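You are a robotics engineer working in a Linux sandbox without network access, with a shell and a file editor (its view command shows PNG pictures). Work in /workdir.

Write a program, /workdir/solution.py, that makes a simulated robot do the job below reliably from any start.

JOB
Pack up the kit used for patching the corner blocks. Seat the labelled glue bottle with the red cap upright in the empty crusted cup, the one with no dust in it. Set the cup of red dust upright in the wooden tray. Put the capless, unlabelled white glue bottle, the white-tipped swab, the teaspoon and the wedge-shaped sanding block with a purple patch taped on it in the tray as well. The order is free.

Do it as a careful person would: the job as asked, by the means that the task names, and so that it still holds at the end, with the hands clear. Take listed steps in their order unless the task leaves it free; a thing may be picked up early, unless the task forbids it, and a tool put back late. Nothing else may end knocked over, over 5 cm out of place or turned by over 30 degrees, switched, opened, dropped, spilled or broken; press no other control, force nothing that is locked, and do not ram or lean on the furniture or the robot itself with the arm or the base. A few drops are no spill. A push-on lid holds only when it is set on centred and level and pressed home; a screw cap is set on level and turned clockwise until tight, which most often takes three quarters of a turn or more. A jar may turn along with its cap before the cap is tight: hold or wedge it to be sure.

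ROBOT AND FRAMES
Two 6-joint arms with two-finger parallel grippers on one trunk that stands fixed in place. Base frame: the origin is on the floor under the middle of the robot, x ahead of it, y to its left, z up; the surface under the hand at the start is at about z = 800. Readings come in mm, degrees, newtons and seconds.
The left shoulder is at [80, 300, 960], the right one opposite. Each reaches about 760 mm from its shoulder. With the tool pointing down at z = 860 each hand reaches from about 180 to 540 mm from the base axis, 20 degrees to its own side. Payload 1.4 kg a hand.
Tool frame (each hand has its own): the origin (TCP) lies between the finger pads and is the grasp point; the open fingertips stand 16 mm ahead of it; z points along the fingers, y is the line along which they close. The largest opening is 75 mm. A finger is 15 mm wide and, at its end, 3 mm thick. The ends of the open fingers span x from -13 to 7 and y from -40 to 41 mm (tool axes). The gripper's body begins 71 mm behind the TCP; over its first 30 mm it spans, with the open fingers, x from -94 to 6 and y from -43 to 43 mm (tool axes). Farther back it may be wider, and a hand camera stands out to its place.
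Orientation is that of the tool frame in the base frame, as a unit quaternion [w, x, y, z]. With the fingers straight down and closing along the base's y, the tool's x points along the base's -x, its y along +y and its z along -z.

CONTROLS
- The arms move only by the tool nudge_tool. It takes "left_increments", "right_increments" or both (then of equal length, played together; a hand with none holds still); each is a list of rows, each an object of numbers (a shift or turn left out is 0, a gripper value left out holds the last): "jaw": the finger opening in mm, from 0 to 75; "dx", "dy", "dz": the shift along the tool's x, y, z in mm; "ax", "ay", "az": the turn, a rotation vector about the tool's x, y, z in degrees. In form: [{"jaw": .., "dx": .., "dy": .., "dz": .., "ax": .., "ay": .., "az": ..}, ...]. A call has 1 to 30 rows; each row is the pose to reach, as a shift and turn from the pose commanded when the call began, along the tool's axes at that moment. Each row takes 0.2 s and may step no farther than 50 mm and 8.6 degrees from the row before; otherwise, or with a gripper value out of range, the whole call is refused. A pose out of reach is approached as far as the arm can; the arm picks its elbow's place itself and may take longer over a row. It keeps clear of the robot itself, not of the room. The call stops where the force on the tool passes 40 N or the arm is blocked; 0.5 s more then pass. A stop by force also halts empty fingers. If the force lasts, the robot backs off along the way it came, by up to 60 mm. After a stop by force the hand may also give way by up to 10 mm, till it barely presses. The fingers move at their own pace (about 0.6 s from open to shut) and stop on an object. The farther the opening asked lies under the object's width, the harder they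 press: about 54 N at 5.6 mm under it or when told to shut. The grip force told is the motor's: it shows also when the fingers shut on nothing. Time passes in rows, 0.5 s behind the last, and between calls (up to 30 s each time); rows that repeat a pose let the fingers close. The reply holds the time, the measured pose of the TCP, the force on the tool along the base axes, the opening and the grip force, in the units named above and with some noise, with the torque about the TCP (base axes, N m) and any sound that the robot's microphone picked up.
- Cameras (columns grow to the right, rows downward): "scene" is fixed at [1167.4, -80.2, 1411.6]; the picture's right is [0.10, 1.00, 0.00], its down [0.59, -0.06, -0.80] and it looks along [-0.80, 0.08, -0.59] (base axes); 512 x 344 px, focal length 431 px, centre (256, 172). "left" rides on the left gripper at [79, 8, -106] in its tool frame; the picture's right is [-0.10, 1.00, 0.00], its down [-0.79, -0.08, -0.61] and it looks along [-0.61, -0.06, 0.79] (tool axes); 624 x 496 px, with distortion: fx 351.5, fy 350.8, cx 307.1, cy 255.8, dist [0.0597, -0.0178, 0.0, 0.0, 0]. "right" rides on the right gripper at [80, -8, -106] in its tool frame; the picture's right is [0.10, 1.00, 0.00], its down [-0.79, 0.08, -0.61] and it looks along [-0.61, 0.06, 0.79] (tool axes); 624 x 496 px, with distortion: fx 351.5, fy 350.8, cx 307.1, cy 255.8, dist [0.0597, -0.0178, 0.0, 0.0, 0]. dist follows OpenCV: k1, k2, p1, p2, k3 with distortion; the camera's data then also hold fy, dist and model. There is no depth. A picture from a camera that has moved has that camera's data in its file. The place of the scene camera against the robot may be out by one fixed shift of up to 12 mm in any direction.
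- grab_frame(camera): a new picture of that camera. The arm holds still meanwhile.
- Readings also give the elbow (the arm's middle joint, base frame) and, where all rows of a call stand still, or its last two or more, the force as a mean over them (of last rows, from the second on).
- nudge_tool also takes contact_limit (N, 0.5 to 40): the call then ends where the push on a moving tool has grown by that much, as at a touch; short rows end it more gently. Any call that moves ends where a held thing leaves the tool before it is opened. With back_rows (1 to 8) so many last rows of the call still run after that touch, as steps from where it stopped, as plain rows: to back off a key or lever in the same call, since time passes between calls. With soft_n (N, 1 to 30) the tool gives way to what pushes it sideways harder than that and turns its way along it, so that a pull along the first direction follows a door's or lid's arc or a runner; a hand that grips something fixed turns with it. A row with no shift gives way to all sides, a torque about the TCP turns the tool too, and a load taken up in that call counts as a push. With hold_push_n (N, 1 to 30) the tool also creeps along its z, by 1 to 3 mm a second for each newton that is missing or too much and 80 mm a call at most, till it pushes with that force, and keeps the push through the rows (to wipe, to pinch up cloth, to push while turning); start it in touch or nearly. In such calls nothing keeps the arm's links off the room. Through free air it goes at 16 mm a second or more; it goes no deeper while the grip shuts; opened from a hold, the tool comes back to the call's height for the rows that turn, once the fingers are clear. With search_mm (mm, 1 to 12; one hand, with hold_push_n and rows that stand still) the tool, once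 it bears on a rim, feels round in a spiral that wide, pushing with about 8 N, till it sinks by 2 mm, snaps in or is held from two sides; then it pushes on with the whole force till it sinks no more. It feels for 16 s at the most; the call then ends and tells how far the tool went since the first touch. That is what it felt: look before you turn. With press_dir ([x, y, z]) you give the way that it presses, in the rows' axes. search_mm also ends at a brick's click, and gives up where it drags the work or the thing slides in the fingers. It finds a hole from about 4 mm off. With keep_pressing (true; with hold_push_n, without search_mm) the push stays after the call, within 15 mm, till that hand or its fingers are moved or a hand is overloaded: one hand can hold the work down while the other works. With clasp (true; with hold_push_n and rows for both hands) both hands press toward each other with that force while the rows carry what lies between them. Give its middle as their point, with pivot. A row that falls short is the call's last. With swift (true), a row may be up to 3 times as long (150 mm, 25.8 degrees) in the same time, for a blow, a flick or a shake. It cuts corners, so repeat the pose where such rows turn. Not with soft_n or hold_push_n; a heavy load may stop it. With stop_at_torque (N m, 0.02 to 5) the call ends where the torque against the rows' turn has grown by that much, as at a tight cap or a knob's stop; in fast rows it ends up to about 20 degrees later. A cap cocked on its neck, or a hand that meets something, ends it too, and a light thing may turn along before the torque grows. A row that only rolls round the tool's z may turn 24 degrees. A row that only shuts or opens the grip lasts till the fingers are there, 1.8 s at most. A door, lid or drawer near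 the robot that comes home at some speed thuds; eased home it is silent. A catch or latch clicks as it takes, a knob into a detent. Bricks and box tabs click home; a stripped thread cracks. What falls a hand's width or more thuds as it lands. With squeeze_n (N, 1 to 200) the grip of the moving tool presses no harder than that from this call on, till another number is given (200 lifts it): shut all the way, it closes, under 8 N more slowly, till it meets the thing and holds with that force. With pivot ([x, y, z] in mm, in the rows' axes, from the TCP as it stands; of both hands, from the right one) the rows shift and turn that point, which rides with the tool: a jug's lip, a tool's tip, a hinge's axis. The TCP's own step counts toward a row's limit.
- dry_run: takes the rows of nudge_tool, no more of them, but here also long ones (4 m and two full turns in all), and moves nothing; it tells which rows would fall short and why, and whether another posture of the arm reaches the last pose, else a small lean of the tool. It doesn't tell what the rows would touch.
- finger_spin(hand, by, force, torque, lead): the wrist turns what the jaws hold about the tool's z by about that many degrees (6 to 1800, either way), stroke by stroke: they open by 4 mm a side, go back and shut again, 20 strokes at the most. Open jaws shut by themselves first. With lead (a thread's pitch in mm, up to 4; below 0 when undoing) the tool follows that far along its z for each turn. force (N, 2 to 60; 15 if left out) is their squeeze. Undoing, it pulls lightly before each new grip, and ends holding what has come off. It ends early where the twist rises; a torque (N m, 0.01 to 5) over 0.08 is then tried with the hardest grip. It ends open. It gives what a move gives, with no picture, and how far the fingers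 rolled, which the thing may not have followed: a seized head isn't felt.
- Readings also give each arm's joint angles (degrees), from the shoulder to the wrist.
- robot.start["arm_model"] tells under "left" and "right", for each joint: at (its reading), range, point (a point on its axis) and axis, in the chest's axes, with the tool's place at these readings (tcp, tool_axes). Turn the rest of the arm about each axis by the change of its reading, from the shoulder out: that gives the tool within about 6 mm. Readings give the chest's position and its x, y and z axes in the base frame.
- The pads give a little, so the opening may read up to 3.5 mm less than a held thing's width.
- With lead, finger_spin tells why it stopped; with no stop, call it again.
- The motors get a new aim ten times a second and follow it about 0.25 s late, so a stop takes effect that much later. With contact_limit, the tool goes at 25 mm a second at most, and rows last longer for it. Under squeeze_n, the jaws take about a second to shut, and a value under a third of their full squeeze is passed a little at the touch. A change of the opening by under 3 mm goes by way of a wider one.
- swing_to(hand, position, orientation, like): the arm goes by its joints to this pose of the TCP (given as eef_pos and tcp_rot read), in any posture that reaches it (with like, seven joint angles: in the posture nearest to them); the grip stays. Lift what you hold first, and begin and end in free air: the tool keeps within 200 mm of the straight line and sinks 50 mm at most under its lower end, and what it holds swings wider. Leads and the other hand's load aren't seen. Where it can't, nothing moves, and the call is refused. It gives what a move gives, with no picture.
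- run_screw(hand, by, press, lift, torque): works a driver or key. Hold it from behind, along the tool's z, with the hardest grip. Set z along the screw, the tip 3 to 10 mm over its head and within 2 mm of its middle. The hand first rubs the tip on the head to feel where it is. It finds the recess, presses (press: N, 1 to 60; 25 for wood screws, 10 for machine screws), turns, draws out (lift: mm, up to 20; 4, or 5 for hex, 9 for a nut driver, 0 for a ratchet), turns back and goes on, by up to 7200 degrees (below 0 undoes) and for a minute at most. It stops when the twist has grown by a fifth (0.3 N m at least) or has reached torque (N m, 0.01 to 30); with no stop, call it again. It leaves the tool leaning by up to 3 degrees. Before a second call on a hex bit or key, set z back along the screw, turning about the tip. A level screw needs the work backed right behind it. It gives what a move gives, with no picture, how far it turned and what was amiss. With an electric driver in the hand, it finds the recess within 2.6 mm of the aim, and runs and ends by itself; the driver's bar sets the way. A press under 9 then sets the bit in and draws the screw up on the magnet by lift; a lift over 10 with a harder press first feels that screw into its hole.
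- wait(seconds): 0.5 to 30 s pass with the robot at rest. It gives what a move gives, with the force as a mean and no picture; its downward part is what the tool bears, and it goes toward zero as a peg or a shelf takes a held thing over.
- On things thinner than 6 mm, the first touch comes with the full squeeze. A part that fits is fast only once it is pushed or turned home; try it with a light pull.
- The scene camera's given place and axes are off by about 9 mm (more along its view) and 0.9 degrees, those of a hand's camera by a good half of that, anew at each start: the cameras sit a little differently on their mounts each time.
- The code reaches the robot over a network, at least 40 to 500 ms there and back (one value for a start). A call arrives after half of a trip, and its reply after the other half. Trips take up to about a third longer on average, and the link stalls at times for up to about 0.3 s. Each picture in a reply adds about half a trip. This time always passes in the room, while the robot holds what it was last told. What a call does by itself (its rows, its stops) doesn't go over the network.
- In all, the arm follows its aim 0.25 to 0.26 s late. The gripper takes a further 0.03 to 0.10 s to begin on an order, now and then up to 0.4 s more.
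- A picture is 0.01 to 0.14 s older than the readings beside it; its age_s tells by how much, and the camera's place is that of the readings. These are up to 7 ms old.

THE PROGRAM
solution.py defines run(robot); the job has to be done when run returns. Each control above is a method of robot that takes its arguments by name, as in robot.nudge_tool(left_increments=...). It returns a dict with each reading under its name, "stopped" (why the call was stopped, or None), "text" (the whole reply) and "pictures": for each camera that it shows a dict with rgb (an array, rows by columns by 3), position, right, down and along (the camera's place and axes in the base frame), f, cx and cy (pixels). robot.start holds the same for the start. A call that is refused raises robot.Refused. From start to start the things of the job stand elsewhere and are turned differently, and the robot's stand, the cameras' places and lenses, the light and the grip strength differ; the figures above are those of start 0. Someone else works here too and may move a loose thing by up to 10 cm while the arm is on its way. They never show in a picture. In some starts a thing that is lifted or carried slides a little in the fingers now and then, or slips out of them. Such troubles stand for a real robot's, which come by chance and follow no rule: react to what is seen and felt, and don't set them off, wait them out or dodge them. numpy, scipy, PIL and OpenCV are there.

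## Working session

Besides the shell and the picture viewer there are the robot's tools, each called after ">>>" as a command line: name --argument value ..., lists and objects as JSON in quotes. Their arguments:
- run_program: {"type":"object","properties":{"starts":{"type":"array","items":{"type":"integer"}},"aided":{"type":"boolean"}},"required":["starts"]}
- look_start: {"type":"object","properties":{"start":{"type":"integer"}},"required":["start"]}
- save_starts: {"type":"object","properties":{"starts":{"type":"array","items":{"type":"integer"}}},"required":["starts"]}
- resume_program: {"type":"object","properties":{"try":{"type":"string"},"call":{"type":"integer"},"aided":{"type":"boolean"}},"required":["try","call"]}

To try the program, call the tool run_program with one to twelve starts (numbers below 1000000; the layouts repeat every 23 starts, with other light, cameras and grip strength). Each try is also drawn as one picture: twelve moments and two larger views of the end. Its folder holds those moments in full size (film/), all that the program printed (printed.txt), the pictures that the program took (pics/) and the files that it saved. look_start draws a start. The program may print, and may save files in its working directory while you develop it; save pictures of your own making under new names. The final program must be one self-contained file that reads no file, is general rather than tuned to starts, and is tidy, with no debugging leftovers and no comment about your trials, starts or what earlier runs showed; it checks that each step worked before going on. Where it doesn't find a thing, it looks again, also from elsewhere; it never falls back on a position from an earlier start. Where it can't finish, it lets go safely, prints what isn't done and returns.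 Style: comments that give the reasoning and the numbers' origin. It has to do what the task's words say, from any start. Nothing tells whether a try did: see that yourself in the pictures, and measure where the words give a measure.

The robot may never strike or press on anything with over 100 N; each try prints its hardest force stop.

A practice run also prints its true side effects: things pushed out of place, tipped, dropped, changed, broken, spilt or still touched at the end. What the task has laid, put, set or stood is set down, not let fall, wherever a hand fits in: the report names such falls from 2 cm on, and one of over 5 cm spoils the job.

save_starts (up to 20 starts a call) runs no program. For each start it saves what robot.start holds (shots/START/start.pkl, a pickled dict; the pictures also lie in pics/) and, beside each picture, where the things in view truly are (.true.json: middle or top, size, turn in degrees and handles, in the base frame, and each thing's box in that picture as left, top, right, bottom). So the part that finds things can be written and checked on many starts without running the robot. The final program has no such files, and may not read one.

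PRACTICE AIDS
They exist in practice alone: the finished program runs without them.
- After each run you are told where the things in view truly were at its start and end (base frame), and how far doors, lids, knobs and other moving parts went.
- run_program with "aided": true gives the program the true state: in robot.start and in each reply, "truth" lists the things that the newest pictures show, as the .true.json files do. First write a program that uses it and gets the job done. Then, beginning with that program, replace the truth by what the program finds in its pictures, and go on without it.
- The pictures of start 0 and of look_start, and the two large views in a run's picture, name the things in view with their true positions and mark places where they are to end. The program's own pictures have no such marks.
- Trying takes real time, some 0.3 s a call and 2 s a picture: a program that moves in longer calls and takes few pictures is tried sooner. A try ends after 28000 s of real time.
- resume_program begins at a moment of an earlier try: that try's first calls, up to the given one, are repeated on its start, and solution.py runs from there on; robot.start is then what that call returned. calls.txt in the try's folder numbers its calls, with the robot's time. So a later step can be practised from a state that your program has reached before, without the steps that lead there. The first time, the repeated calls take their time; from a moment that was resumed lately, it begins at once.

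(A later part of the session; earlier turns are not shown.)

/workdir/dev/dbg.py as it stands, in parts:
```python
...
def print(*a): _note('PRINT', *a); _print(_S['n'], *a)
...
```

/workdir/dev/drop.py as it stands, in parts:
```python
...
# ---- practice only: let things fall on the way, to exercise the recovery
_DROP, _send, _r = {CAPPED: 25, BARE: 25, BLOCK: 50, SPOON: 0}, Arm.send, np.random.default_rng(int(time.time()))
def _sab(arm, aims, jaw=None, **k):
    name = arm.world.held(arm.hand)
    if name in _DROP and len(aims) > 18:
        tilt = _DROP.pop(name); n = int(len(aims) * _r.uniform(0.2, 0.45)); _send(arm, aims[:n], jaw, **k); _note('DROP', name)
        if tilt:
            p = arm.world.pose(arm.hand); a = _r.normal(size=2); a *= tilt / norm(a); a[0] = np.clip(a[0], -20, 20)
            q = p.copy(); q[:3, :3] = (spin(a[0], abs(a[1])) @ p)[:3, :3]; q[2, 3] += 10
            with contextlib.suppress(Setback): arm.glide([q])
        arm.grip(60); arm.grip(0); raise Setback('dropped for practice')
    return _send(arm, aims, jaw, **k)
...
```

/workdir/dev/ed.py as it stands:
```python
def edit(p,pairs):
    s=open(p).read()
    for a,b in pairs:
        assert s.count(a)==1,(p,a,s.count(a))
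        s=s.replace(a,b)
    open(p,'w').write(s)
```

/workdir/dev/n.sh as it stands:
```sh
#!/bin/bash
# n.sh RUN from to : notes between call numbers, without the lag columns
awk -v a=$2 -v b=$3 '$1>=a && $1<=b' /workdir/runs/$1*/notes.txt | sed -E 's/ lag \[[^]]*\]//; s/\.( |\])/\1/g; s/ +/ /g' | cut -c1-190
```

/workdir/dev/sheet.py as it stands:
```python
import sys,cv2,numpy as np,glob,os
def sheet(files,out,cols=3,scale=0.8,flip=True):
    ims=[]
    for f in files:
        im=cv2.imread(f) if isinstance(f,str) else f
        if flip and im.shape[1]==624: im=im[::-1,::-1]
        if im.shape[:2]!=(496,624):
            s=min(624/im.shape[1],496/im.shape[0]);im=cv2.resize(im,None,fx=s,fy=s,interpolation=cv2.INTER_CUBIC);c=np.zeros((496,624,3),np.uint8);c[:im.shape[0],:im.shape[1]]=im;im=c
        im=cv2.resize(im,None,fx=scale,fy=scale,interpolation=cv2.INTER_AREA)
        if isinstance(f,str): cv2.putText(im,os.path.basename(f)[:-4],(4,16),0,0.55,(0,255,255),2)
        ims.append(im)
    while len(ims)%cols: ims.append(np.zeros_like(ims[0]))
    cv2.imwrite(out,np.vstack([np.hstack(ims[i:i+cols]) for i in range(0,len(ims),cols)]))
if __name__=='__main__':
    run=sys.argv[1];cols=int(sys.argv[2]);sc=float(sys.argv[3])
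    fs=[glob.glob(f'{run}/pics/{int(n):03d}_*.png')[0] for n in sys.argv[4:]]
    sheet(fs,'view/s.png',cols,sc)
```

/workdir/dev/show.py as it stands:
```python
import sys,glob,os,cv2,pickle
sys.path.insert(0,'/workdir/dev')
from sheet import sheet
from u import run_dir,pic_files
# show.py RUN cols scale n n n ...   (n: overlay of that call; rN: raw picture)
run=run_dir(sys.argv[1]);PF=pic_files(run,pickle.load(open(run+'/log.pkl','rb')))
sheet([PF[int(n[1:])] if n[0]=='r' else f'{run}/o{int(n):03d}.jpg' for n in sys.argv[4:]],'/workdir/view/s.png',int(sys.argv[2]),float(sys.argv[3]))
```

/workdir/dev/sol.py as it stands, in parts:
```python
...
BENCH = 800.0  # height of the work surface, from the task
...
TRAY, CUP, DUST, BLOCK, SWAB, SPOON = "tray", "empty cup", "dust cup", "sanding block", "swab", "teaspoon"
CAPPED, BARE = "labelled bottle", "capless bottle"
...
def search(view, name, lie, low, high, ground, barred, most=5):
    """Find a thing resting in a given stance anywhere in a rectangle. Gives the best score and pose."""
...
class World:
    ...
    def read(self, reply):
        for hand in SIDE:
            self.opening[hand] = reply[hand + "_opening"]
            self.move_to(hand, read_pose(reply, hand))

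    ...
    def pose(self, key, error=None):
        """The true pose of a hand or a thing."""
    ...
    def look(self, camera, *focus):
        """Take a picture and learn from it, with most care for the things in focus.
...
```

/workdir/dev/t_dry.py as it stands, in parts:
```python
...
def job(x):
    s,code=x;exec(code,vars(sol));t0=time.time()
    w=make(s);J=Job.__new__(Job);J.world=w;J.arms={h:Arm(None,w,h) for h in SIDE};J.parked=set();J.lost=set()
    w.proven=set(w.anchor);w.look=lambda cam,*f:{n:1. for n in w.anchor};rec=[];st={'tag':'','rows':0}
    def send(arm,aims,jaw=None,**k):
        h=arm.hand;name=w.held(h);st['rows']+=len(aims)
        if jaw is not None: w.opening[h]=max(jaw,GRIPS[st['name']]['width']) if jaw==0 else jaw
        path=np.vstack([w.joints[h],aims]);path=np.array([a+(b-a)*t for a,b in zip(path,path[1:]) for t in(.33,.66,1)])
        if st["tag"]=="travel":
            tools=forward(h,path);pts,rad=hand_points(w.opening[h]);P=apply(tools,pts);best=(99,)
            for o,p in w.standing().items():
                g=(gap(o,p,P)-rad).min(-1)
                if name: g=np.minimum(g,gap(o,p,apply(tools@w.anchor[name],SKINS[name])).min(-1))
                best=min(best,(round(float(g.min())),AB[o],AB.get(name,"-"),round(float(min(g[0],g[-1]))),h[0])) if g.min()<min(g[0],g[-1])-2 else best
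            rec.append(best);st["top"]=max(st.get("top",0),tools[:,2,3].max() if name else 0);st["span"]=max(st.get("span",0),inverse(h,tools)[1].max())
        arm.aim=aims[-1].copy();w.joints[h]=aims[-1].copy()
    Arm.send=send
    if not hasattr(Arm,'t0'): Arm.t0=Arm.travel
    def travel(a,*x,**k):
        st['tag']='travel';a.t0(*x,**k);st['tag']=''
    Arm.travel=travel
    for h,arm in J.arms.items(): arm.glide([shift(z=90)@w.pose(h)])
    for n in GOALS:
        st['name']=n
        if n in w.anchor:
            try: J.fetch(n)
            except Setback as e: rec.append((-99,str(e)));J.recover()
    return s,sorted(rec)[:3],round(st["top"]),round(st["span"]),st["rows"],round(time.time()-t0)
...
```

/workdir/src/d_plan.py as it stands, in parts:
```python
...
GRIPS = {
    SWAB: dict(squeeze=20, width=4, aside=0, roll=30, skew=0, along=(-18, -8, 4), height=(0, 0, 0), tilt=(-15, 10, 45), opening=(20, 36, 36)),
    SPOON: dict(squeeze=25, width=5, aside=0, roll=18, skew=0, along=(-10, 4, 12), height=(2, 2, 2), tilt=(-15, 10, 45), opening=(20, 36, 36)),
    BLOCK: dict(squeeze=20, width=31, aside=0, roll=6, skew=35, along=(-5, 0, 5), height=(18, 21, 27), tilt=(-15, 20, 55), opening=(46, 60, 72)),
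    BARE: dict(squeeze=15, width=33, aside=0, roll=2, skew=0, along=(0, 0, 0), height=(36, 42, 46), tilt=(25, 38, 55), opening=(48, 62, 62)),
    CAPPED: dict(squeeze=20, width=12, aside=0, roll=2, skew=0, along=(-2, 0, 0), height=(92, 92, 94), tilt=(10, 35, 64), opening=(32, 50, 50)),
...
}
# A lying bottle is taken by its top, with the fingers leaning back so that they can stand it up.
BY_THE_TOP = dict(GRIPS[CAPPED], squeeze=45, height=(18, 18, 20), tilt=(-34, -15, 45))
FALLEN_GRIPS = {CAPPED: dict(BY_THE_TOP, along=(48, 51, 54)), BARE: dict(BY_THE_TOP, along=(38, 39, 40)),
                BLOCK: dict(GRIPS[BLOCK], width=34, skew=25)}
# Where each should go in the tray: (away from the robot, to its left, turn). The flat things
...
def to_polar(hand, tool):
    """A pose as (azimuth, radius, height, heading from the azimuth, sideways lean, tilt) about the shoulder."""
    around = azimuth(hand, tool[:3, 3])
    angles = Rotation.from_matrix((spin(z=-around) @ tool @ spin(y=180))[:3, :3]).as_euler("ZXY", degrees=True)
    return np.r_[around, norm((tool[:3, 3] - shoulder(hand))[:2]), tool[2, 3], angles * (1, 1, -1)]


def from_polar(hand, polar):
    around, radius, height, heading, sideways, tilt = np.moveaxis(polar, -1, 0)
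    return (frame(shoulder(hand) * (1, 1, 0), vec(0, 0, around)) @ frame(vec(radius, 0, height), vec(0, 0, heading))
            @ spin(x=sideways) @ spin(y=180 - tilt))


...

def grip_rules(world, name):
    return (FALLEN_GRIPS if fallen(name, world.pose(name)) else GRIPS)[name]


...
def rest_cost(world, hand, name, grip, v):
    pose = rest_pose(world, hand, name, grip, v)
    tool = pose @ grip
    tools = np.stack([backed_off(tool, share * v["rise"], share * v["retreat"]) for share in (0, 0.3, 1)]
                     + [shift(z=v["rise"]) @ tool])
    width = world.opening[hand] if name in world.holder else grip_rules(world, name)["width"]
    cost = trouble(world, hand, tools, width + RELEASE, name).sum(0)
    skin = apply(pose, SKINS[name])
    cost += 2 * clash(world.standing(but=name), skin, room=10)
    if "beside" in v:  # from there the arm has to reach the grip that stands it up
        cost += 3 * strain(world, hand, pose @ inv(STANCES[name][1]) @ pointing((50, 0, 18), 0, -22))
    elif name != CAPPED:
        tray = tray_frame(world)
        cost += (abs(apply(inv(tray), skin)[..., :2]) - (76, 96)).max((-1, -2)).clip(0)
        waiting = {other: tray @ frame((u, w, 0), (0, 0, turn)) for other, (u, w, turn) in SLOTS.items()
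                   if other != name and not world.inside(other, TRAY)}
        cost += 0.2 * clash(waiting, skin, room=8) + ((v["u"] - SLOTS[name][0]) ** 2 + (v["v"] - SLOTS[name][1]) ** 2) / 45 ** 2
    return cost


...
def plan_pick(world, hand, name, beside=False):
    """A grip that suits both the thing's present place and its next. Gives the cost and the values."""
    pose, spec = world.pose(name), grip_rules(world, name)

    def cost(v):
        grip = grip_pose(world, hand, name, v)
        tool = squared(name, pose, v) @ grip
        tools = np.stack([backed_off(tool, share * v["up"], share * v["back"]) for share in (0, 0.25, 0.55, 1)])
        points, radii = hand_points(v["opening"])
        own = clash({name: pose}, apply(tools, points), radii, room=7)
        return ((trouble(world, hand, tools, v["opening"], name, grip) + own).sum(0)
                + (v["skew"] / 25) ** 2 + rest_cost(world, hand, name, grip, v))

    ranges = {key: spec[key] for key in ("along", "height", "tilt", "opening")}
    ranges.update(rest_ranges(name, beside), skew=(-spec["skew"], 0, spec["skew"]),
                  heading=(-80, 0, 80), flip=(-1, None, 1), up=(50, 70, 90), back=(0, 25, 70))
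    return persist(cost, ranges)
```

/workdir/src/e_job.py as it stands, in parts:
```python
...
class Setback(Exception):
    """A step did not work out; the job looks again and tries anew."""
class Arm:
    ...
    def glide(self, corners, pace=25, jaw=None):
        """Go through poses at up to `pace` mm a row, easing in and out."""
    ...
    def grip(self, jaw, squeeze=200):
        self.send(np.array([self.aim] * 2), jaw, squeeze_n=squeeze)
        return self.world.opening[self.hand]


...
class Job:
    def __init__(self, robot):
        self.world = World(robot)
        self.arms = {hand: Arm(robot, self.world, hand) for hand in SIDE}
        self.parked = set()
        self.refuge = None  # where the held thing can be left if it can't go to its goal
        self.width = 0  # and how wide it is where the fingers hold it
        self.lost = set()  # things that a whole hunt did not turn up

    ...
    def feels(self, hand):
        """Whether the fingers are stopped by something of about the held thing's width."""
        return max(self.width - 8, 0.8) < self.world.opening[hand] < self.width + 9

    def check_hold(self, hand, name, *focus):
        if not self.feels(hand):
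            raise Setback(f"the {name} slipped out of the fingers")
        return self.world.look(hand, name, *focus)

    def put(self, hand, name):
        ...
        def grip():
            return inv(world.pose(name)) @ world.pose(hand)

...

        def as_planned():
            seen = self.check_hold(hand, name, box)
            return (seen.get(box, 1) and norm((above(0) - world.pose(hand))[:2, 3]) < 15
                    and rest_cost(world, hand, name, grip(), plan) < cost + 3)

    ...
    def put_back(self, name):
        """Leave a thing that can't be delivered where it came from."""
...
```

```bash
cd /workdir && for r in 47 51; do echo == $r; grep "DROP\|PRINT\|RELOC\|stand\|PICK" runs/012_start$r/notes.txt | sed -n '9,$p' | cut -c1-120; done; bash dev/n.sh 012_start51 143 165
```

```text
== 47
  7 PICK r swab 0.1 along=-8 height=0 tilt=14 opening=35 roll=-8 pitch=1 turn=33 over=1 rise=58 retreat=13 u=-47 v=0 ske
 24   stand swab [421. -25. 808.] [0]
 29 PICK r teaspoon 0.4 along=4 height=2 tilt=6 opening=35 roll=-5 pitch=1 turn=32 over=-0 rise=61 retreat=19 u=-21 v=6 
 40 DROP teaspoon
 42 PRINT Setback: dropped for practice.
 42   stand teaspoon [ 460. -239.  800.] [0]
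 45 PICK r teaspoon 0.2 along=-0 height=2 tilt=31 opening=36 roll=3 pitch=-0 turn=44 over=-1 rise=63 retreat=16 u=-22 v=
 62   stand teaspoon [445. -20. 808.] [0]
 67 PICK r labelled bottle 0.0 along=-0 height=92 tilt=44 opening=50 roll=0 pitch=-0 turn=1 over=-1 rise=62 retreat=15 u
 83   stand labelled bottle [ 638. -127.  803.] [0]
 90 PICK l dust cup 1.2 along=-2 height=58 tilt=48 opening=25 roll=0 pitch=2 turn=10 over=1 rise=66 retreat=18 u=31 v=-4
106   stand dust cup [498. -78. 808.] [0]
111 PICK l sanding block 0.4 along=1 height=21 tilt=40 opening=60 roll=-0 pitch=1 turn=9 over=1 rise=66 retreat=10 u=19 
127   stand sanding block [485.   5. 808.] [0]
132 PICK l capless bottle 0.9 along=0 height=44 tilt=35 opening=61 roll=-1 pitch=-1 turn=33 over=-0 rise=61 retreat=6 u=
143 DROP capless bottle
146 PRINT Setback: dropped for practice.
146   stand capless bottle [414. 144. 800.] [0]
150   stand capless bottle [458. 121. 800.] [1]
150   RELOCATE capless bottle
150 PICK l capless bottle 52.2 along=40 height=20 tilt=-0 opening=34 roll=1 pitch=4 turn=-43 over=-1 rise=84 retreat=20 
150 PICK r capless bottle 688.3 along=40 height=19 tilt=6 opening=42 roll=-2 pitch=4 turn=-51 over=-0 rise=88 retreat=41
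150 PICK l capless bottle 11.9 along=39 height=18 tilt=26 opening=34 roll=0 pitch=-1 turn=-90 over=-1 rise=58 retreat=16
150 PICK r capless bottle 264.5 along=38 height=18 tilt=-34 opening=32 roll=0 pitch=1 turn=-84 over=1 rise=67 retreat=12
150 PRINT Setback: there is no safe grip on the capless bottle.
152 PICK l capless bottle 54.8 along=40 height=20 tilt=-0 opening=35 roll=1 pitch=4 turn=-34 over=-0 rise=77 retreat=19 
152 PICK r capless bottle 691.5 along=40 height=18 tilt=8 opening=42 roll=2 pitch=4 turn=-47 over=-0 rise=89 retreat=0 u
152 PICK l capless bottle 12.0 along=39 height=18 tilt=26 opening=33 roll=-0 pitch=1 turn=90 over=-0 rise=63 retreat=13 
152 PICK r capless bottle 264.6 along=38 height=18 tilt=-34 opening=32 roll=-0 pitch=1 turn=84 over=-1 rise=64 retreat=2
152 PRINT Setback: there is no safe grip on the capless bottle.
154 PICK l capless bottle 55.6 along=40 height=20 tilt=0 opening=34 roll=2 pitch=4 turn=-56 over=0 rise=79 retreat=29 u=
154 PICK r capless bottle 690.9 along=40 height=18 tilt=6 opening=43 roll=1 pitch=4 turn=-54 over=-0 rise=90 retreat=30 
154 PICK l capless bottle 12.0 along=39 height=18 tilt=26 opening=33 roll=-0 pitch=-1 turn=90 over=0 rise=58 retreat=18 
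154 PICK r capless bottle 266.8 along=38 height=18 tilt=-34 opening=32 roll=-0 pitch=0 turn=88 over=-0 rise=61 retreat=2
154 PRINT Setback: there is no safe grip on the capless bottle.
156 PICK l capless bottle 55.8 along=40 height=20 tilt=0 opening=34 roll=-0 pitch=4 turn=-39 over=0 rise=77 retreat=7 u=
156 PICK r capless bottle 692.2 along=40 height=18 tilt=6 opening=41 roll=-2 pitch=4 turn=-54 over=-0 rise=90 retreat=35
156 PICK l capless bottle 12.0 along=39 height=18 tilt=26 opening=33 roll=0 pitch=1 turn=-81 over=-0 rise=56 retreat=17 
156 PICK r capless bottle 268.0 along=38 height=18 tilt=-34 opening=32 roll=-0 pitch=-0 turn=85 over=0 rise=60 retreat=1
156 PRINT Setback: there is no safe grip on the capless bottle.
165 PICK l capless bottle 55.1 along=40 height=20 tilt=0 opening=35 roll=0 pitch=4 turn=-35 over=0 rise=79 retreat=9 u=5
165 PICK r capless bottle 689.0 along=40 height=18 tilt=6 opening=43 roll=0 pitch=4 turn=-52 over=0 rise=87 retreat=33 u
165 PICK l capless bottle 11.9 along=39 height=18 tilt=27 opening=34 roll=-0 pitch=-1 turn=89 over=0 rise=63 retreat=17 
165 PICK r capless bottle 260.6 along=38 height=18 tilt=-34 opening=32 roll=-0 pitch=0 turn=-89 over=-1 rise=63 retreat=
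165 PRINT Setback: there is no safe grip on the capless bottle.
167 PICK l capless bottle 55.4 along=40 height=20 tilt=0 opening=35 roll=1 pitch=4 turn=-48 over=0 rise=79 retreat=6 u=5
167 PICK r capless bottle 689.0 along=40 height=18 tilt=6 opening=40 roll=0 pitch=4 turn=-51 over=-1 rise=90 retreat=14 
167 PICK l capless bottle 11.9 along=39 height=18 tilt=27 opening=34 roll=-0 pitch=1 turn=-87 over=-0 rise=59 retreat=19
167 PICK r capless bottle 261.8 along=38 height=18 tilt=-34 opening=32 roll=-0 pitch=-0 turn=-90 over=-1 rise=59 retreat
167 PRINT Setback: there is no safe grip on the capless bottle.
169 PICK l capless bottle 55.9 along=40 height=20 tilt=0 opening=35 roll=2 pitch=4 turn=-30 over=0 rise=67 retreat=25 u=
169 PICK r capless bottle 691.1 along=40 height=18 tilt=5 opening=40 roll=1 pitch=4 turn=-55 over=0 rise=90 retreat=43 u
169 PICK l capless bottle 11.9 along=39 height=18 tilt=27 opening=34 roll=0 pitch=-0 turn=-83 over=1 rise=62 retreat=11 
169 PICK r capless bottle 262.6 along=38 height=18 tilt=-34 opening=32 roll=-0 pitch=1 turn=82 over=1 rise=71 retreat=11
169 PRINT Setback: there is no safe grip on the capless bottle.
171 PICK l capless bottle 56.4 along=40 height=20 tilt=0 opening=35 roll=-0 pitch=4 turn=-47 over=1 rise=80 retreat=24 u
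171 PICK r capless bottle 686.4 along=40 height=18 tilt=6 opening=42 roll=-2 pitch=4 turn=-52 over=0 rise=90 retreat=10 
171 PICK l capless bottle 11.9 along=39 height=18 tilt=27 opening=34 roll=0 pitch=0 turn=-89 over=0 rise=58 retreat=15 u
171 PICK r capless bottle 262.9 along=38 height=18 tilt=-34 opening=32 roll=0 pitch=1 turn=89 over=-0 rise=65 retreat=18
171 PRINT Setback: there is no safe grip on the capless bottle.
173 PICK l capless bottle 57.5 along=40 height=20 tilt=0 opening=34 roll=-2 pitch=4 turn=-31 over=1 rise=81 retreat=8 u=
173 PICK r capless bottle 688.3 along=40 height=18 tilt=5 opening=42 roll=-1 pitch=4 turn=-52 over=-1 rise=90 retreat=60
173 PICK l capless bottle 12.0 along=39 height=18 tilt=27 opening=33 roll=0 pitch=-1 turn=-83 over=1 rise=60 retreat=19 
173 PICK r capless bottle 262.8 along=38 height=18 tilt=-34 opening=32 roll=-0 pitch=1 turn=-88 over=-1 rise=64 retreat=
173 PRINT Setback: there is no safe grip on the capless bottle.
180 PRINT Not done: the capless bottle was not seen in the tray.
== 51
  7 PICK r swab 0.1 along=-7 height=0 tilt=17 opening=36 roll=-8 pitch=-0 turn=41 over=1 rise=62 retreat=14 u=-47 v=-0 s
 23   stand swab [379.  12. 808.] [0]
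 28 PICK r teaspoon 0.0 along=4 height=2 tilt=12 opening=36 roll=-0 pitch=-0 turn=32 over=-1 rise=61 retreat=16 u=-24 v=
 39 DROP teaspoon
 41 PRINT Setback: dropped for practice.
 41   stand teaspoon [ 393. -307.  800.] [0]
 45 PICK r teaspoon 0.0 along=5 height=2 tilt=15 opening=36 roll=-0 pitch=0 turn=36 over=-1 rise=62 retreat=15 u=-24 v=1
 61   stand teaspoon [404.  26. 808.] [0]
 66 PICK r labelled bottle 0.0 along=-0 height=92 tilt=40 opening=50 roll=-0 pitch=-0 turn=-3 over=1 rise=62 retreat=15 
 77 DROP labelled bottle
 80 PRINT Setback: dropped for practice.
 80   stand labelled bottle [ 507. -222.  800.] [0]
 83   stand labelled bottle [ 476. -276.  800.] [1]
 83   RELOCATE labelled bottle
 83 PICK r labelled bottle 0.3 along=51 height=18 tilt=-34 opening=50 roll=-0 pitch=-0 turn=28 over=-0 rise=63 retreat=1
101   stand labelled bottle [594. -87. 803.] [0]
108 PICK l dust cup 0.7 along=-2 height=59 tilt=45 opening=25 roll=-0 pitch=0 turn=29 over=0 rise=60 retreat=14 u=32 v=-
124   stand dust cup [460. -41. 808.] [0]
129 PICK l sanding block 0.2 along=1 height=21 tilt=22 opening=58 roll=-2 pitch=-0 turn=18 over=1 rise=62 retreat=16 u=2
140 DROP sanding block
143 PRINT Setback: dropped for practice.
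146   stand tray [425. -10. 800.] [0]
146   stand dust cup [452. -67. 808.] [0]
146   stand swab [375.  -8. 808.] [0]
146   stand teaspoon [402.   5. 808.] [0]
146   RELOCATE tray
153 PRINT Setback: the sanding block or the tray has shifted.
156   stand tray [434. -24. 800.] [0]
156   stand dust cup [466. -84. 808.] [0]
156   stand swab [383. -23. 808.] [0]
156   stand teaspoon [409.  -7. 808.] [0]
156   RELOCATE tray
165   stand sanding block [465.   4. 808.] [0]
170 PICK l capless bottle 0.9 along=0 height=44 tilt=43 opening=58 roll=0 pitch=1 turn=-55 over=-1 rise=60 retreat=16 u=
181 DROP capless bottle
184 PRINT Setback: dropped for practice.
184   stand capless bottle [395. 164. 800.] [0]
188   stand capless bottle [462. 179. 800.] [1]
188   RELOCATE capless bottle
188 PICK l capless bottle 11.5 along=40 height=18 tilt=-8 opening=48 roll=1 pitch=4 turn=-52 over=-0 rise=63 retreat=12 
188 PICK r capless bottle 618.4 along=40 height=19 tilt=44 opening=43 roll=-2 pitch=4 turn=-29 over=1 rise=90 retreat=20
188 PICK l capless bottle 0.1 along=39 height=18 tilt=4 opening=49 roll=0 pitch=-0 turn=88 over=0 rise=62 retreat=13 u=-
202   stand capless bottle [433. 216. 800.] [1]
206 PICK l capless bottle 0.1 along=39 height=18 tilt=-19 opening=48 roll=0 pitch=1 turn=-42 over=0 rise=64 retreat=12 u
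223   stand capless bottle [489.  35. 808.] [0]
143 grip 0 -> 30.5 55.2
143 PRINT Setback: dropped for practice.
144 glide l [538 232 914] err [ 10.7 -3.5 -34.8] Fz -1.9 op 30.2
144 REST l sanding block 0.1 roll=-1 pitch=0 turn=12 over=1 rise=61 retreat=16 u=15 v=32
145 glide l [443 43 891] err [-2 0.5 -3.6] Fz 0.7 op 30.5
146 stand tray [425 -10 800] [0]
146 stand dust cup [452 -67 808] [0]
146 stand swab [375 -8 808] [0]
146 stand teaspoon [402 5 808] [0]
146 RELOCATE tray
146 look l corr 0.7 0.4 T0.51/9 C0.62/8 K*0.38/22(dz16 tilt 2 vs 14) W0.64/12 S0.47/6
147 glide l [431 103 937] err [-3.7 1.2 -2.2] Fz 0.7 op 30.2
148 look l corr 0.9 0.4 T0.71/9 C0.63/8 K*0.44/22(dz16 tilt 2 vs 14) W0.61/11
149 look s corr 3.3 0.2 T0.72/8 C0.67/8 D0.76/9 L0.66/9 B0.73/11 K*0.00/22(dz16 tilt 2 vs 14) W0.00/11 S0.47/5
149 REST l sanding block 0.0 roll=-0 pitch=-0 turn=17 over=0 rise=63 retreat=15 u=17 v=33
150 glide l [445 21 891] err [ 2.4 -1.3 6.9] Fz 2.3 op 30.2
151 look l corr 0.4 0.3 T0.60/9 C0.60/8 L0.54/9 K*0.00/20(dz16 tilt 1 vs 16) W0.65/10 S0.56/6
152 glide l [445 21 840] err [ 7 -9.6 29.1] Fz 10.8 op 30.0
153 look l corr 0.8 0.3 T0.00/7 C0.52/8 D0.66/12 K*0.00/17(dz8 tilt 5 vs 40) W0.00/5 S0.00/10
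153 PRINT Setback: the sanding block or the tray has shifted.
154 glide l [448 32 938] err [-1.9 1.2 -4.1] Fz -2.7 op 30.2
154 REST l sanding block 0.0 roll=-0 pitch=0 turn=17 over=1 rise=62 retreat=15 u=16 v=33
155 glide l [445 21 889] err [-2.1 0.9 -2.7] Fz 0.8 op 30.2
156 stand tray [434 -24 800] [0]
156 stand dust cup [466 -84 808] [0]
156 stand swab [383 -23 808] [0]
156 stand teaspoon [409 -7 808] [0]
156 RELOCATE tray
156 look l corr 0.4 0.3 T0.57/9 C0.60/8 K*0.00/18(dz9 tilt 1 vs 40) W0.67/8 S0.46/8
157 glide l [429 81 936] err [-0.6 0.3 -2.7] Fz 0.9 op 30.2
158 look l corr 0.9 0.4 T0.73/8 C0.63/8 K*0.40/20(dz15 tilt 2 vs 40) W0.64/8
159 look s corr 1.3 0.1 T0.72/9 C0.67/8 D0.77/8 L0.66/9 B0.78/12 K*0.40/18(dz14 tilt 2 vs 40) W0.00/8 S0.49/8
159 REST l sanding block 0.1 roll=-0 pitch=0 turn=25 over=0 rise=63 retreat=14 u=23 v=32
160 glide l [457 10 886] err [-2.3 1.3 -2.8] Fz -1.6 op 30.2
161 look l corr 1.1 0.2 T0.63/9 C0.65/9 K*0.00/17(dz15 tilt 1 vs 40) W0.66/8 S0.53/8
162 glide l [457 10 835] err [ 1.7 1 24.6] Fz 13.9 op 30.2
163 look l corr 0.8 0.1 T0.61/8 D0.62/7 K*0.00/15(dz12 tilt 0 vs 48) W0.68/8 S0.46/8
164 glide l [457 10 820] err [ 5.4 -1 39.4] Fz 16.6 op 30.2
165 grip 41 -> 41.2 0.0
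165 stand sanding block [465 4 808] [0]
```

```bash
cd /workdir && python3 - <<'E'
import re,glob,numpy as np,collections
S=collections.defaultdict(list);E=[]
for f in sorted(glob.glob('runs/01[01]_*/notes.txt')):
    k=collections.Counter();L=open(f).read().split('\n')
    for i,l in enumerate(L):
        m=re.search(r'look [lr] .*?([WSLDKB])\*([\d.]+)',l)
        if m: k[m[1]]+=1;S[m[1],min(k[m[1]],3)].append(float(m[2]))
        m=re.search(r'glide . \[(.*?)\] err \[(.*?)\]',l)
        if m:
            e=np.array(m[2].split(),float);E.append((round(np.linalg.norm(e),1),f[5:16],l[:70],'setdown' if 'stand' in ''.join(L[i+1:i+3]) else ''))
for k in sorted(S): print(k,len(S[k]),sorted(S[k])[:4],np.median(S[k]))
E.sort(reverse=True);print(len(E));[print(*e) for e in E[:14]];print([e[0] for e in E if not e[3]][:10])
E
python3 dev/show.py 012_start47 3 0.8 45 150 152; bash dev/n.sh 012_start47 43 45
```

```text
('B', 1) 16 [0.38, 0.39, 0.4, 0.41] 0.435
('B', 2) 16 [0.35, 0.36, 0.37, 0.38] 0.39
('B', 3) 20 [0.0, 0.31, 0.32, 0.33] 0.38
('D', 1) 16 [0.54, 0.58, 0.58, 0.59] 0.605
('D', 2) 16 [0.59, 0.59, 0.59, 0.6] 0.605
('D', 3) 16 [0.54, 0.56, 0.56, 0.57] 0.59
('K', 1) 16 [0.41, 0.48, 0.48, 0.5] 0.53
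('K', 2) 16 [0.44, 0.49, 0.5, 0.5] 0.635
('K', 3) 17 [0.38, 0.4, 0.41, 0.44] 0.5
('L', 1) 15 [0.41, 0.42, 0.45, 0.49] 0.5
('L', 2) 15 [0.36, 0.42, 0.43, 0.43] 0.5
('L', 3) 15 [0.34, 0.38, 0.39, 0.4] 0.46
('S', 1) 16 [0.6, 0.62, 0.62, 0.63] 0.665
('S', 2) 16 [0.66, 0.67, 0.67, 0.69] 0.715
('S', 3) 18 [0.6, 0.61, 0.63, 0.66] 0.68
('W', 1) 16 [0.79, 0.82, 0.83, 0.85] 0.875
('W', 2) 16 [0.68, 0.68, 0.69, 0.69] 0.71
('W', 3) 16 [0.59, 0.6, 0.63, 0.64] 0.685
1117
19.3 010_start24 261   glide l [685. 153. 821.] err [-1.7  2.3 19.1] lag [-0.   3.4  0. setdown
15.3 010_start27  81   glide l [686.  58. 898.] err [ -4.1   3.  -14.4] lag [ 0.1 -1.4  
12.8 011_start42 129   glide l [557.  26. 862.] err [ -5.3   2.  -11.5] lag [-0.1 -0.   
12.4 011_start34  81   glide l [648.  92. 890.] err [ -4.8   1.1 -11.4] lag [ 0.2 -1.4  
12.2 011_start39  90   glide l [627. -18. 892.] err [ -4.7   2.  -11.1] lag [-0.2 -0.9  
12.2 010_start0/  86   glide l [741. 124. 889.] err [ -2.3   2.1 -11.8] lag [ 0.1 -1.5  
11.9 010_start27 129   glide l [516.  36. 836.] err [ 2.6 -1.  11.6] lag [ 0.1  2.   0. setdown
11.8 011_start24 106   glide l [616. 149. 852.] err [ -5.7   2.4 -10. ] lag [ 0.1 -0.9  
11.2 010_start29 150   glide l [528.  41. 838.] err [-0.5  0.7 11.2] lag [-0.2  1.7  0. setdown
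11.0 010_start2/  82   glide l [657.  12. 893.] err [ -1.7   2.1 -10.7] lag [-0.  -1.3  
10.5 010_start29  81   glide l [681. 173. 892.] err [ -2.8   0.4 -10.1] lag [ 0.2 -1.4  
10.5 010_start24 251   glide l [670. 169. 854.] err [-5.5  1.6 -8.8] lag [ 0.1 -0.7 -0. 
9.6 011_start24  85   glide l [618. -26. 890.] err [-3.2  1.7 -8.9] lag [ 0.  -1.1 -0. 
9.5 011_start36  90   glide l [678. 134. 892.] err [-2.3  1.7 -9.1] lag [ 0.  -1.3  0. 
[np.float64(15.3), np.float64(12.8), np.float64(12.4), np.float64(12.2), np.float64(12.2), np.float64(11.8), np.float64(11.0), np.float64(10.5), np.float64(10.5), np.float64(9.6)]
 43 grip 11 -> 10.8 0.0
 44 glide r [ 351 -256 990] err [ 0.4 -0 -0.1] Fz -0.9 op 74.7
 45 look r corr 1.0 0.3 T0.73/5 C0.68/5 L0.65/5 K0.67/5 W0.61/3 S0.69/7
 45 PICK r teaspoon 0.2 along=-0 height=2 tilt=31 opening=36 roll=3 pitch=-0 turn=44 over=-1 rise=63 retreat=16 u=-22 v=7 skew=0 heading=-4 flip=-1 up=71 back=23
```

View /workdir/view/s.png

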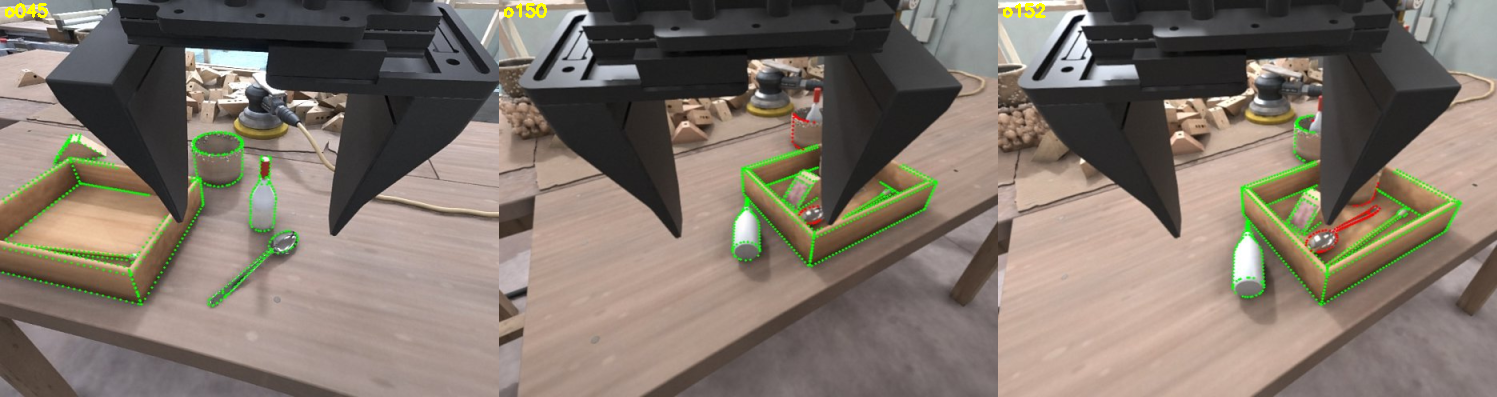

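```bash
cd /workdir && python3 - <<'E'
import sys;sys.path.insert(0,'dev')
from ed import edit
edit('src/d_plan.py',[
('''# A lying bottle is taken by its top, with the fingers leaning back so that they can stand it up.
''','''# A lying bottle is taken by its top, with the fingers leaning back so that they can stand it up.
# Where they can't get at it so, it is first taken by its body and laid down beside the tray.
BY_THE_BODY = dict(GRIPS[BARE], skew=30, along=(-24, -8, 0), height=(18, 18, 24), tilt=(-15, 15, 45), opening=(43, 58, 62))
'''),
('''def grip_rules(world, name):
    return (FALLEN_GRIPS''','''def grip_rules(world, name, beside):
    return BY_THE_BODY if beside else (FALLEN_GRIPS'''),
('''grip_rules(world, name)["width"]''','''grip_rules(world, name, "beside" in v)["width"]'''),
('''world.pose(name), grip_rules(world, name)
''','''world.pose(name), grip_rules(world, name, beside)
''')])
edit('src/e_job.py',[
("grip_rules(world, name)\n",'grip_rules(world, name, "beside" in plan)\n'),
('''    def check_hold(self, hand, name, *focus):
        if not self.feels(hand):
            raise Setback(f"the {name} slipped out of the fingers")
        return self.world.look(hand, name, *focus)
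''','''    def check_hold(self, hand, name, *focus, strictly=True):
        """The held thing must be felt and seen. Only one fresh grip is tried for one that is
        not seen as it should be, since the light may be to blame."""
        if not self.feels(hand):
            raise Setback(f"the {name} slipped out of the fingers")
        scores = self.world.look(hand, name, *focus)
        if strictly and scores.get(name) == 0 and name not in self.regripped:
            self.regripped.add(name)
            self.put_back(name)
            raise Setback(f"the {name} was not seen sitting well in the fingers")
        return scores
'''),
('''        def as_planned():
            seen = self.check_hold(hand, name, box)
''','''        def as_planned():
            seen = self.check_hold(hand, name, box, strictly=world.pose(name)[2, 3] > BENCH + 40)  # lower down it is in shade
'''),
('''        self.lost = set()''','''        self.regripped = set()
        self.lost = set()''')])
s=open('dev/drop.py').read()
a=s.index("            p = arm.world.pose(arm.hand); a =");b=s.index("        arm.grip(60)")
s=s[:a]+'''            p = to_polar(arm.hand, arm.world.pose(arm.hand)); p[5] += tilt if p[5] < 45 else 15; p[4] += _r.choice([-1, 1]) * (35 if name == BLOCK else 15); p[2] += 25; p[1] = min(p[1], 470)
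            with contextlib.suppress(Setback): arm.glide([from_polar(arm.hand, p)])
'''+s[b:].replace("arm.grip(60);","arm.grip(75); arm.grip(75);").replace("len(aims) > 18","len(aims) > 13")
s=s.replace("len(aims) > 18","len(aims) > 14").replace("{CAPPED: 25, BARE: 25, BLOCK: 50, SPOON: 0}","{CAPPED: 20, BARE: 20, BLOCK: 30, SPOON: 10, SWAB: 0}")
open('dev/drop.py','w').write(s)
s=open('dev/t_dry.py').read().replace("J.lost=set()","J.lost=set();J.regripped=set()");open('dev/t_dry.py','w').write(s)
E
python3 build.py drop; python3 dev/t_fall.py LB 20
```

```text
L   0 [ 643. -141.  800.] dir   98 r gap  7 direct 384.9 t-34 l | beside 15.0 t45 turn -90
L  13 [754. -97. 800.] dir  158 r gap  4 direct 273.9 t-34 r | beside 263.0 t45 turn -89
L 18 20

B 20 20
```

>>> run_program --starts '[47,49,55,57]' --aided true

```text
start 47: the program ran to its end; ended at 746 s after 261 calls; force stops 0; side effects: none; picture: runs/013_start47/film.png
truly, at the start (base frame, mm): labelled thin-glue bottle middle [533.0, -230.0, 852.0], turned 160.0 degrees; taped sanding block middle [631.0, 136.0, 818.0], turned -57.0 degrees; wooden tray top [470.0, -30.0, 808.0], turned -92.0 degrees; red dust cup middle [657.0, -6.0, 832.0], turned 15.0 degrees; bare thin-glue bottle middle [384.0, 174.0, 852.0], turned -40.0 degrees; teaspoon middle [557.0, -358.0, 807.0], turned -93.0 degrees; glue swab middle [416.0, -194.0, 803.0], turned 156.0 degrees; nozzle cap middle [533.0, -230.0, 895.0], turned 160.0 degrees; wooden tray middle [470.0, -30.0, 825.0], turned -90.0 degrees; bottle cup middle [640.0, -130.0, 831.0], turned -90.0 degrees; corner block middle [788.0, 206.0, 819.0], turned -142.0 degrees; corner block middle [785.0, 87.0, 822.0], turned 75.0 degrees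; sander lever middle [827.0, -176.0, 909.0], turned to -0.0 degrees (shut 0.0, open 9.0)
truly, at the end (base frame, mm): labelled thin-glue bottle middle [638.0, -131.0, 856.0], turned 48.0 degrees; bottle cup top [640.0, -132.0, 803.0], turned -90.0 degrees; taped sanding block middle [489.0, 9.0, 823.0], turned -80.0 degrees; wooden tray top [470.0, -30.0, 808.0], turned -92.0 degrees; red dust cup middle [507.0, -81.0, 840.0], turned 33.0 degrees; bare thin-glue bottle middle [517.0, 34.0, 860.0], turned 6.0 degrees; teaspoon middle [444.0, -13.0, 816.0], turned -84.0 degrees; glue swab middle [418.0, -31.0, 812.0], turned -82.0 degrees
truly, parts that move: sander lever turns from 0 (shut) to 9 (open) degrees: -0 at the start, -0 to -0 on the way, -0 at the end; sander pad turns from 0 (shut) to 360 (open) degrees: 0 at the start, 0 to 0 on the way, 0 at the end
31 Setback: dropped for practice.
72 Setback: dropped for practice.
111 Setback: dropped for practice.
191 Setback: dropped for practice.
231 Setback: dropped for practice.

start 49: the program ran to its end; ended at 653 s after 236 calls; force stops 0; side effects: none; picture: runs/013_start49/film.png
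truly, at the start (base frame, mm): labelled thin-glue bottle middle [626.0, -174.0, 852.0], turned 149.0 degrees; taped sanding block middle [551.0, 256.0, 818.0], turned -82.0 degrees; wooden tray top [470.0, 20.0, 808.0], turned -92.0 degrees; red dust cup middle [639.0, 121.0, 832.0], turned -87.0 degrees; bare thin-glue bottle middle [428.0, 317.0, 852.0], turned 179.0 degrees; teaspoon middle [534.0, -348.0, 807.0], turned -150.0 degrees; glue swab middle [426.0, -186.0, 803.0], turned 176.0 degrees; nozzle cap middle [626.0, -174.0, 895.0], turned 149.0 degrees; wooden tray middle [470.0, 20.0, 825.0], turned -90.0 degrees; bottle cup middle [640.0, -80.0, 831.0], turned -90.0 degrees; corner block middle [785.0, 137.0, 822.0], turned 75.0 degrees; corner block middle [817.0, 177.0, 826.0], turned 127.0 degrees
truly, at the end (base frame, mm): labelled thin-glue bottle middle [635.0, -83.0, 856.0], turned 152.0 degrees; taped sanding block middle [478.0, 63.0, 826.0], turned -86.0 degrees; wooden tray top [470.0, 20.0, 808.0], turned -92.0 degrees; red dust cup middle [512.0, -37.0, 840.0], turned -70.0 degrees; bare thin-glue bottle middle [516.0, 86.0, 860.0], turned -38.0 degrees; teaspoon middle [442.0, 29.0, 815.0], turned -86.0 degrees; glue swab middle [416.0, 18.0, 812.0], turned -84.0 degrees
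truly, parts that move: sander lever turns from 0 (shut) to 9 (open) degrees: -0 at the start, -0 to -0 on the way, -0 at the end; sander pad turns from 0 (shut) to 360 (open) degrees: 0 at the start, 0 to 0 on the way, 0 at the end
21 Setback: dropped for practice.
61 Setback: dropped for practice.
74 Setback: the right arm was stopped: stopped in row 6 (right hand): the held thing left the tool; the commanded pose is now the measured one.
158 Setback: the left arm was stopped: it fell short.
160 Setback: the left arm was stopped: it fell short.
168 Setback: the left arm was stopped: it fell short.
187 Setback: dropped for practice.

start 55: the program ran to its end; ended at 711 s after 253 calls; force stops 0; side effects: none; picture: runs/013_start55/film.png
truly, at the start (base frame, mm): labelled thin-glue bottle middle [532.0, -307.0, 852.0], turned -15.0 degrees; bottle cup top [590.0, -82.0, 803.0], turned -90.0 degrees; taped sanding block middle [596.0, 300.0, 818.0], turned -165.0 degrees; wooden tray top [420.0, 20.0, 808.0], turned -92.0 degrees; red dust cup middle [613.0, 210.0, 832.0], turned 75.0 degrees; bare thin-glue bottle middle [411.0, 207.0, 852.0], turned -17.0 degrees; teaspoon middle [350.0, -278.0, 807.0], turned 51.0 degrees; glue swab middle [433.0, -292.0, 804.0], turned -82.0 degrees; wooden tray middle [420.0, 20.0, 825.0], turned -90.0 degrees; nozzle cap middle [532.0, -307.0, 895.0], turned -15.0 degrees; corner block middle [738.0, 256.0, 819.0], turned -142.0 degrees; corner block middle [735.0, 137.0, 822.0], turned 75.0 degrees; sander hose middle [698.0, -581.0, 821.0]; corner block middle [767.0, 177.0, 826.0], turned 127.0 degrees; bottle cup middle [590.0, -80.0, 831.0], turned -90.0 degrees; corner block middle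 [779.0, 99.0, 826.0], turned -48.0 degrees
truly, at the end (base frame, mm): labelled thin-glue bottle middle [590.0, -81.0, 856.0], turned -134.0 degrees; bottle cup top [590.0, -82.0, 803.0], turned -90.0 degrees; taped sanding block middle [436.0, 57.0, 826.0], turned 148.0 degrees; wooden tray top [420.0, 20.0, 808.0], turned -92.0 degrees; red dust cup middle [452.0, -35.0, 840.0], turned 102.0 degrees; bare thin-glue bottle middle [468.0, 80.0, 860.0], turned 101.0 degrees; teaspoon middle [392.0, 28.0, 815.0], turned 95.0 degrees; glue swab middle [366.0, 17.0, 812.0], turned 95.0 degrees
truly, parts that move: sander lever turns from 0 (shut) to 9 (open) degrees: -0 at the start, -0 to -0 on the way, -0 at the end; sander pad turns from 0 (shut) to 360 (open) degrees: 0 at the start, 0 to 0 on the way, 0 at the end
21 Setback: dropped for practice.
62 Setback: dropped for practice.
102 Setback: dropped for practice.
183 Setback: dropped for practice.
223 Setback: dropped for practice.

start 57: the program ran to its end; ended at 893 s after 296 calls; force stops 0; side effects: none; picture: runs/013_start57/film.png
truly, at the start (base frame, mm): labelled thin-glue bottle middle [570.0, -232.0, 852.0], turned 156.0 degrees; taped sanding block middle [608.0, 277.0, 818.0], turned -131.0 degrees; wooden tray top [470.0, 20.0, 808.0], turned -92.0 degrees; red dust cup middle [670.0, 51.0, 832.0], turned 139.0 degrees; bare thin-glue bottle middle [469.0, 255.0, 852.0], turned -29.0 degrees; teaspoon middle [443.0, -159.0, 807.0], turned -135.0 degrees; glue swab middle [423.0, -272.0, 803.0], turned -178.0 degrees; nozzle cap middle [570.0, -232.0, 895.0], turned 156.0 degrees; wooden tray middle [470.0, 20.0, 825.0], turned -90.0 degrees; bottle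 cup middle [640.0, -80.0, 831.0], turned -90.0 degrees; corner block middle [788.0, 256.0, 819.0], turned -142.0 degrees; corner block middle [785.0, 137.0, 822.0], turned 75.0 degrees; corner block middle [817.0, 177.0, 826.0], turned 127.0 degrees
truly, at the end (base frame, mm): labelled thin-glue bottle middle [638.0, -80.0, 856.0], turned 65.0 degrees; bottle cup top [640.0, -82.0, 803.0], turned -90.0 degrees; taped sanding block middle [489.0, 55.0, 826.0], turned 146.0 degrees; wooden tray top [473.0, 17.0, 808.0], turned -93.0 degrees; red dust cup middle [502.0, -37.0, 840.0], turned 83.0 degrees; bare thin-glue bottle middle [521.0, 86.0, 860.0], turned 37.0 degrees; teaspoon middle [448.0, 33.0, 816.0], turned -85.0 degrees; glue swab middle [424.0, 17.0, 812.0], turned -84.0 degrees
truly, parts that move: sander lever turns from 0 (shut) to 9 (open) degrees: -0 at the start, -0 to -0 on the way, -0 at the end; sander pad turns from 0 (shut) to 360 (open) degrees: 0 at the start, 0 to 0 on the way, 0 at the end
23 Setback: dropped for practice.
63 Setback: dropped for practice.
72 Setback: the teaspoon is not where it was seen.
112 Setback: dropped for practice.
192 Setback: dropped for practice.
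232 Setback: dropped for practice.
245 Setback: the fingers missed the capless bottle.
```

```bash
cd /workdir && python3 build.py final && wc solution.py src/*.py && cat build.py && ls
```

```text
  1488   9990  76558 solution.py
   287   1839  13017 src/a_geometry.py
   289   2301  16458 src/b_vision.py
   290   1950  15878 src/c_world.py
   271   2159  15365 src/d_plan.py
   351   1741  15840 src/e_job.py
  2976  19980 153116 total
import glob,sys
src=''.join(open(f).read() for f in sorted(glob.glob('/workdir/src/[a-z]_*.py')))
open('/workdir/dev/sol.py','w').write(src)
mode=sys.argv[1] if len(sys.argv)>1 else None
if mode=='final': open('/workdir/solution.py','w').write(src)
elif mode: open('/workdir/solution.py','w').write(src+'\n\n'+open(f'/workdir/dev/{mode}.py').read())
build.py
dev
pics
runs
shots
solution.py
src
start0
view
```

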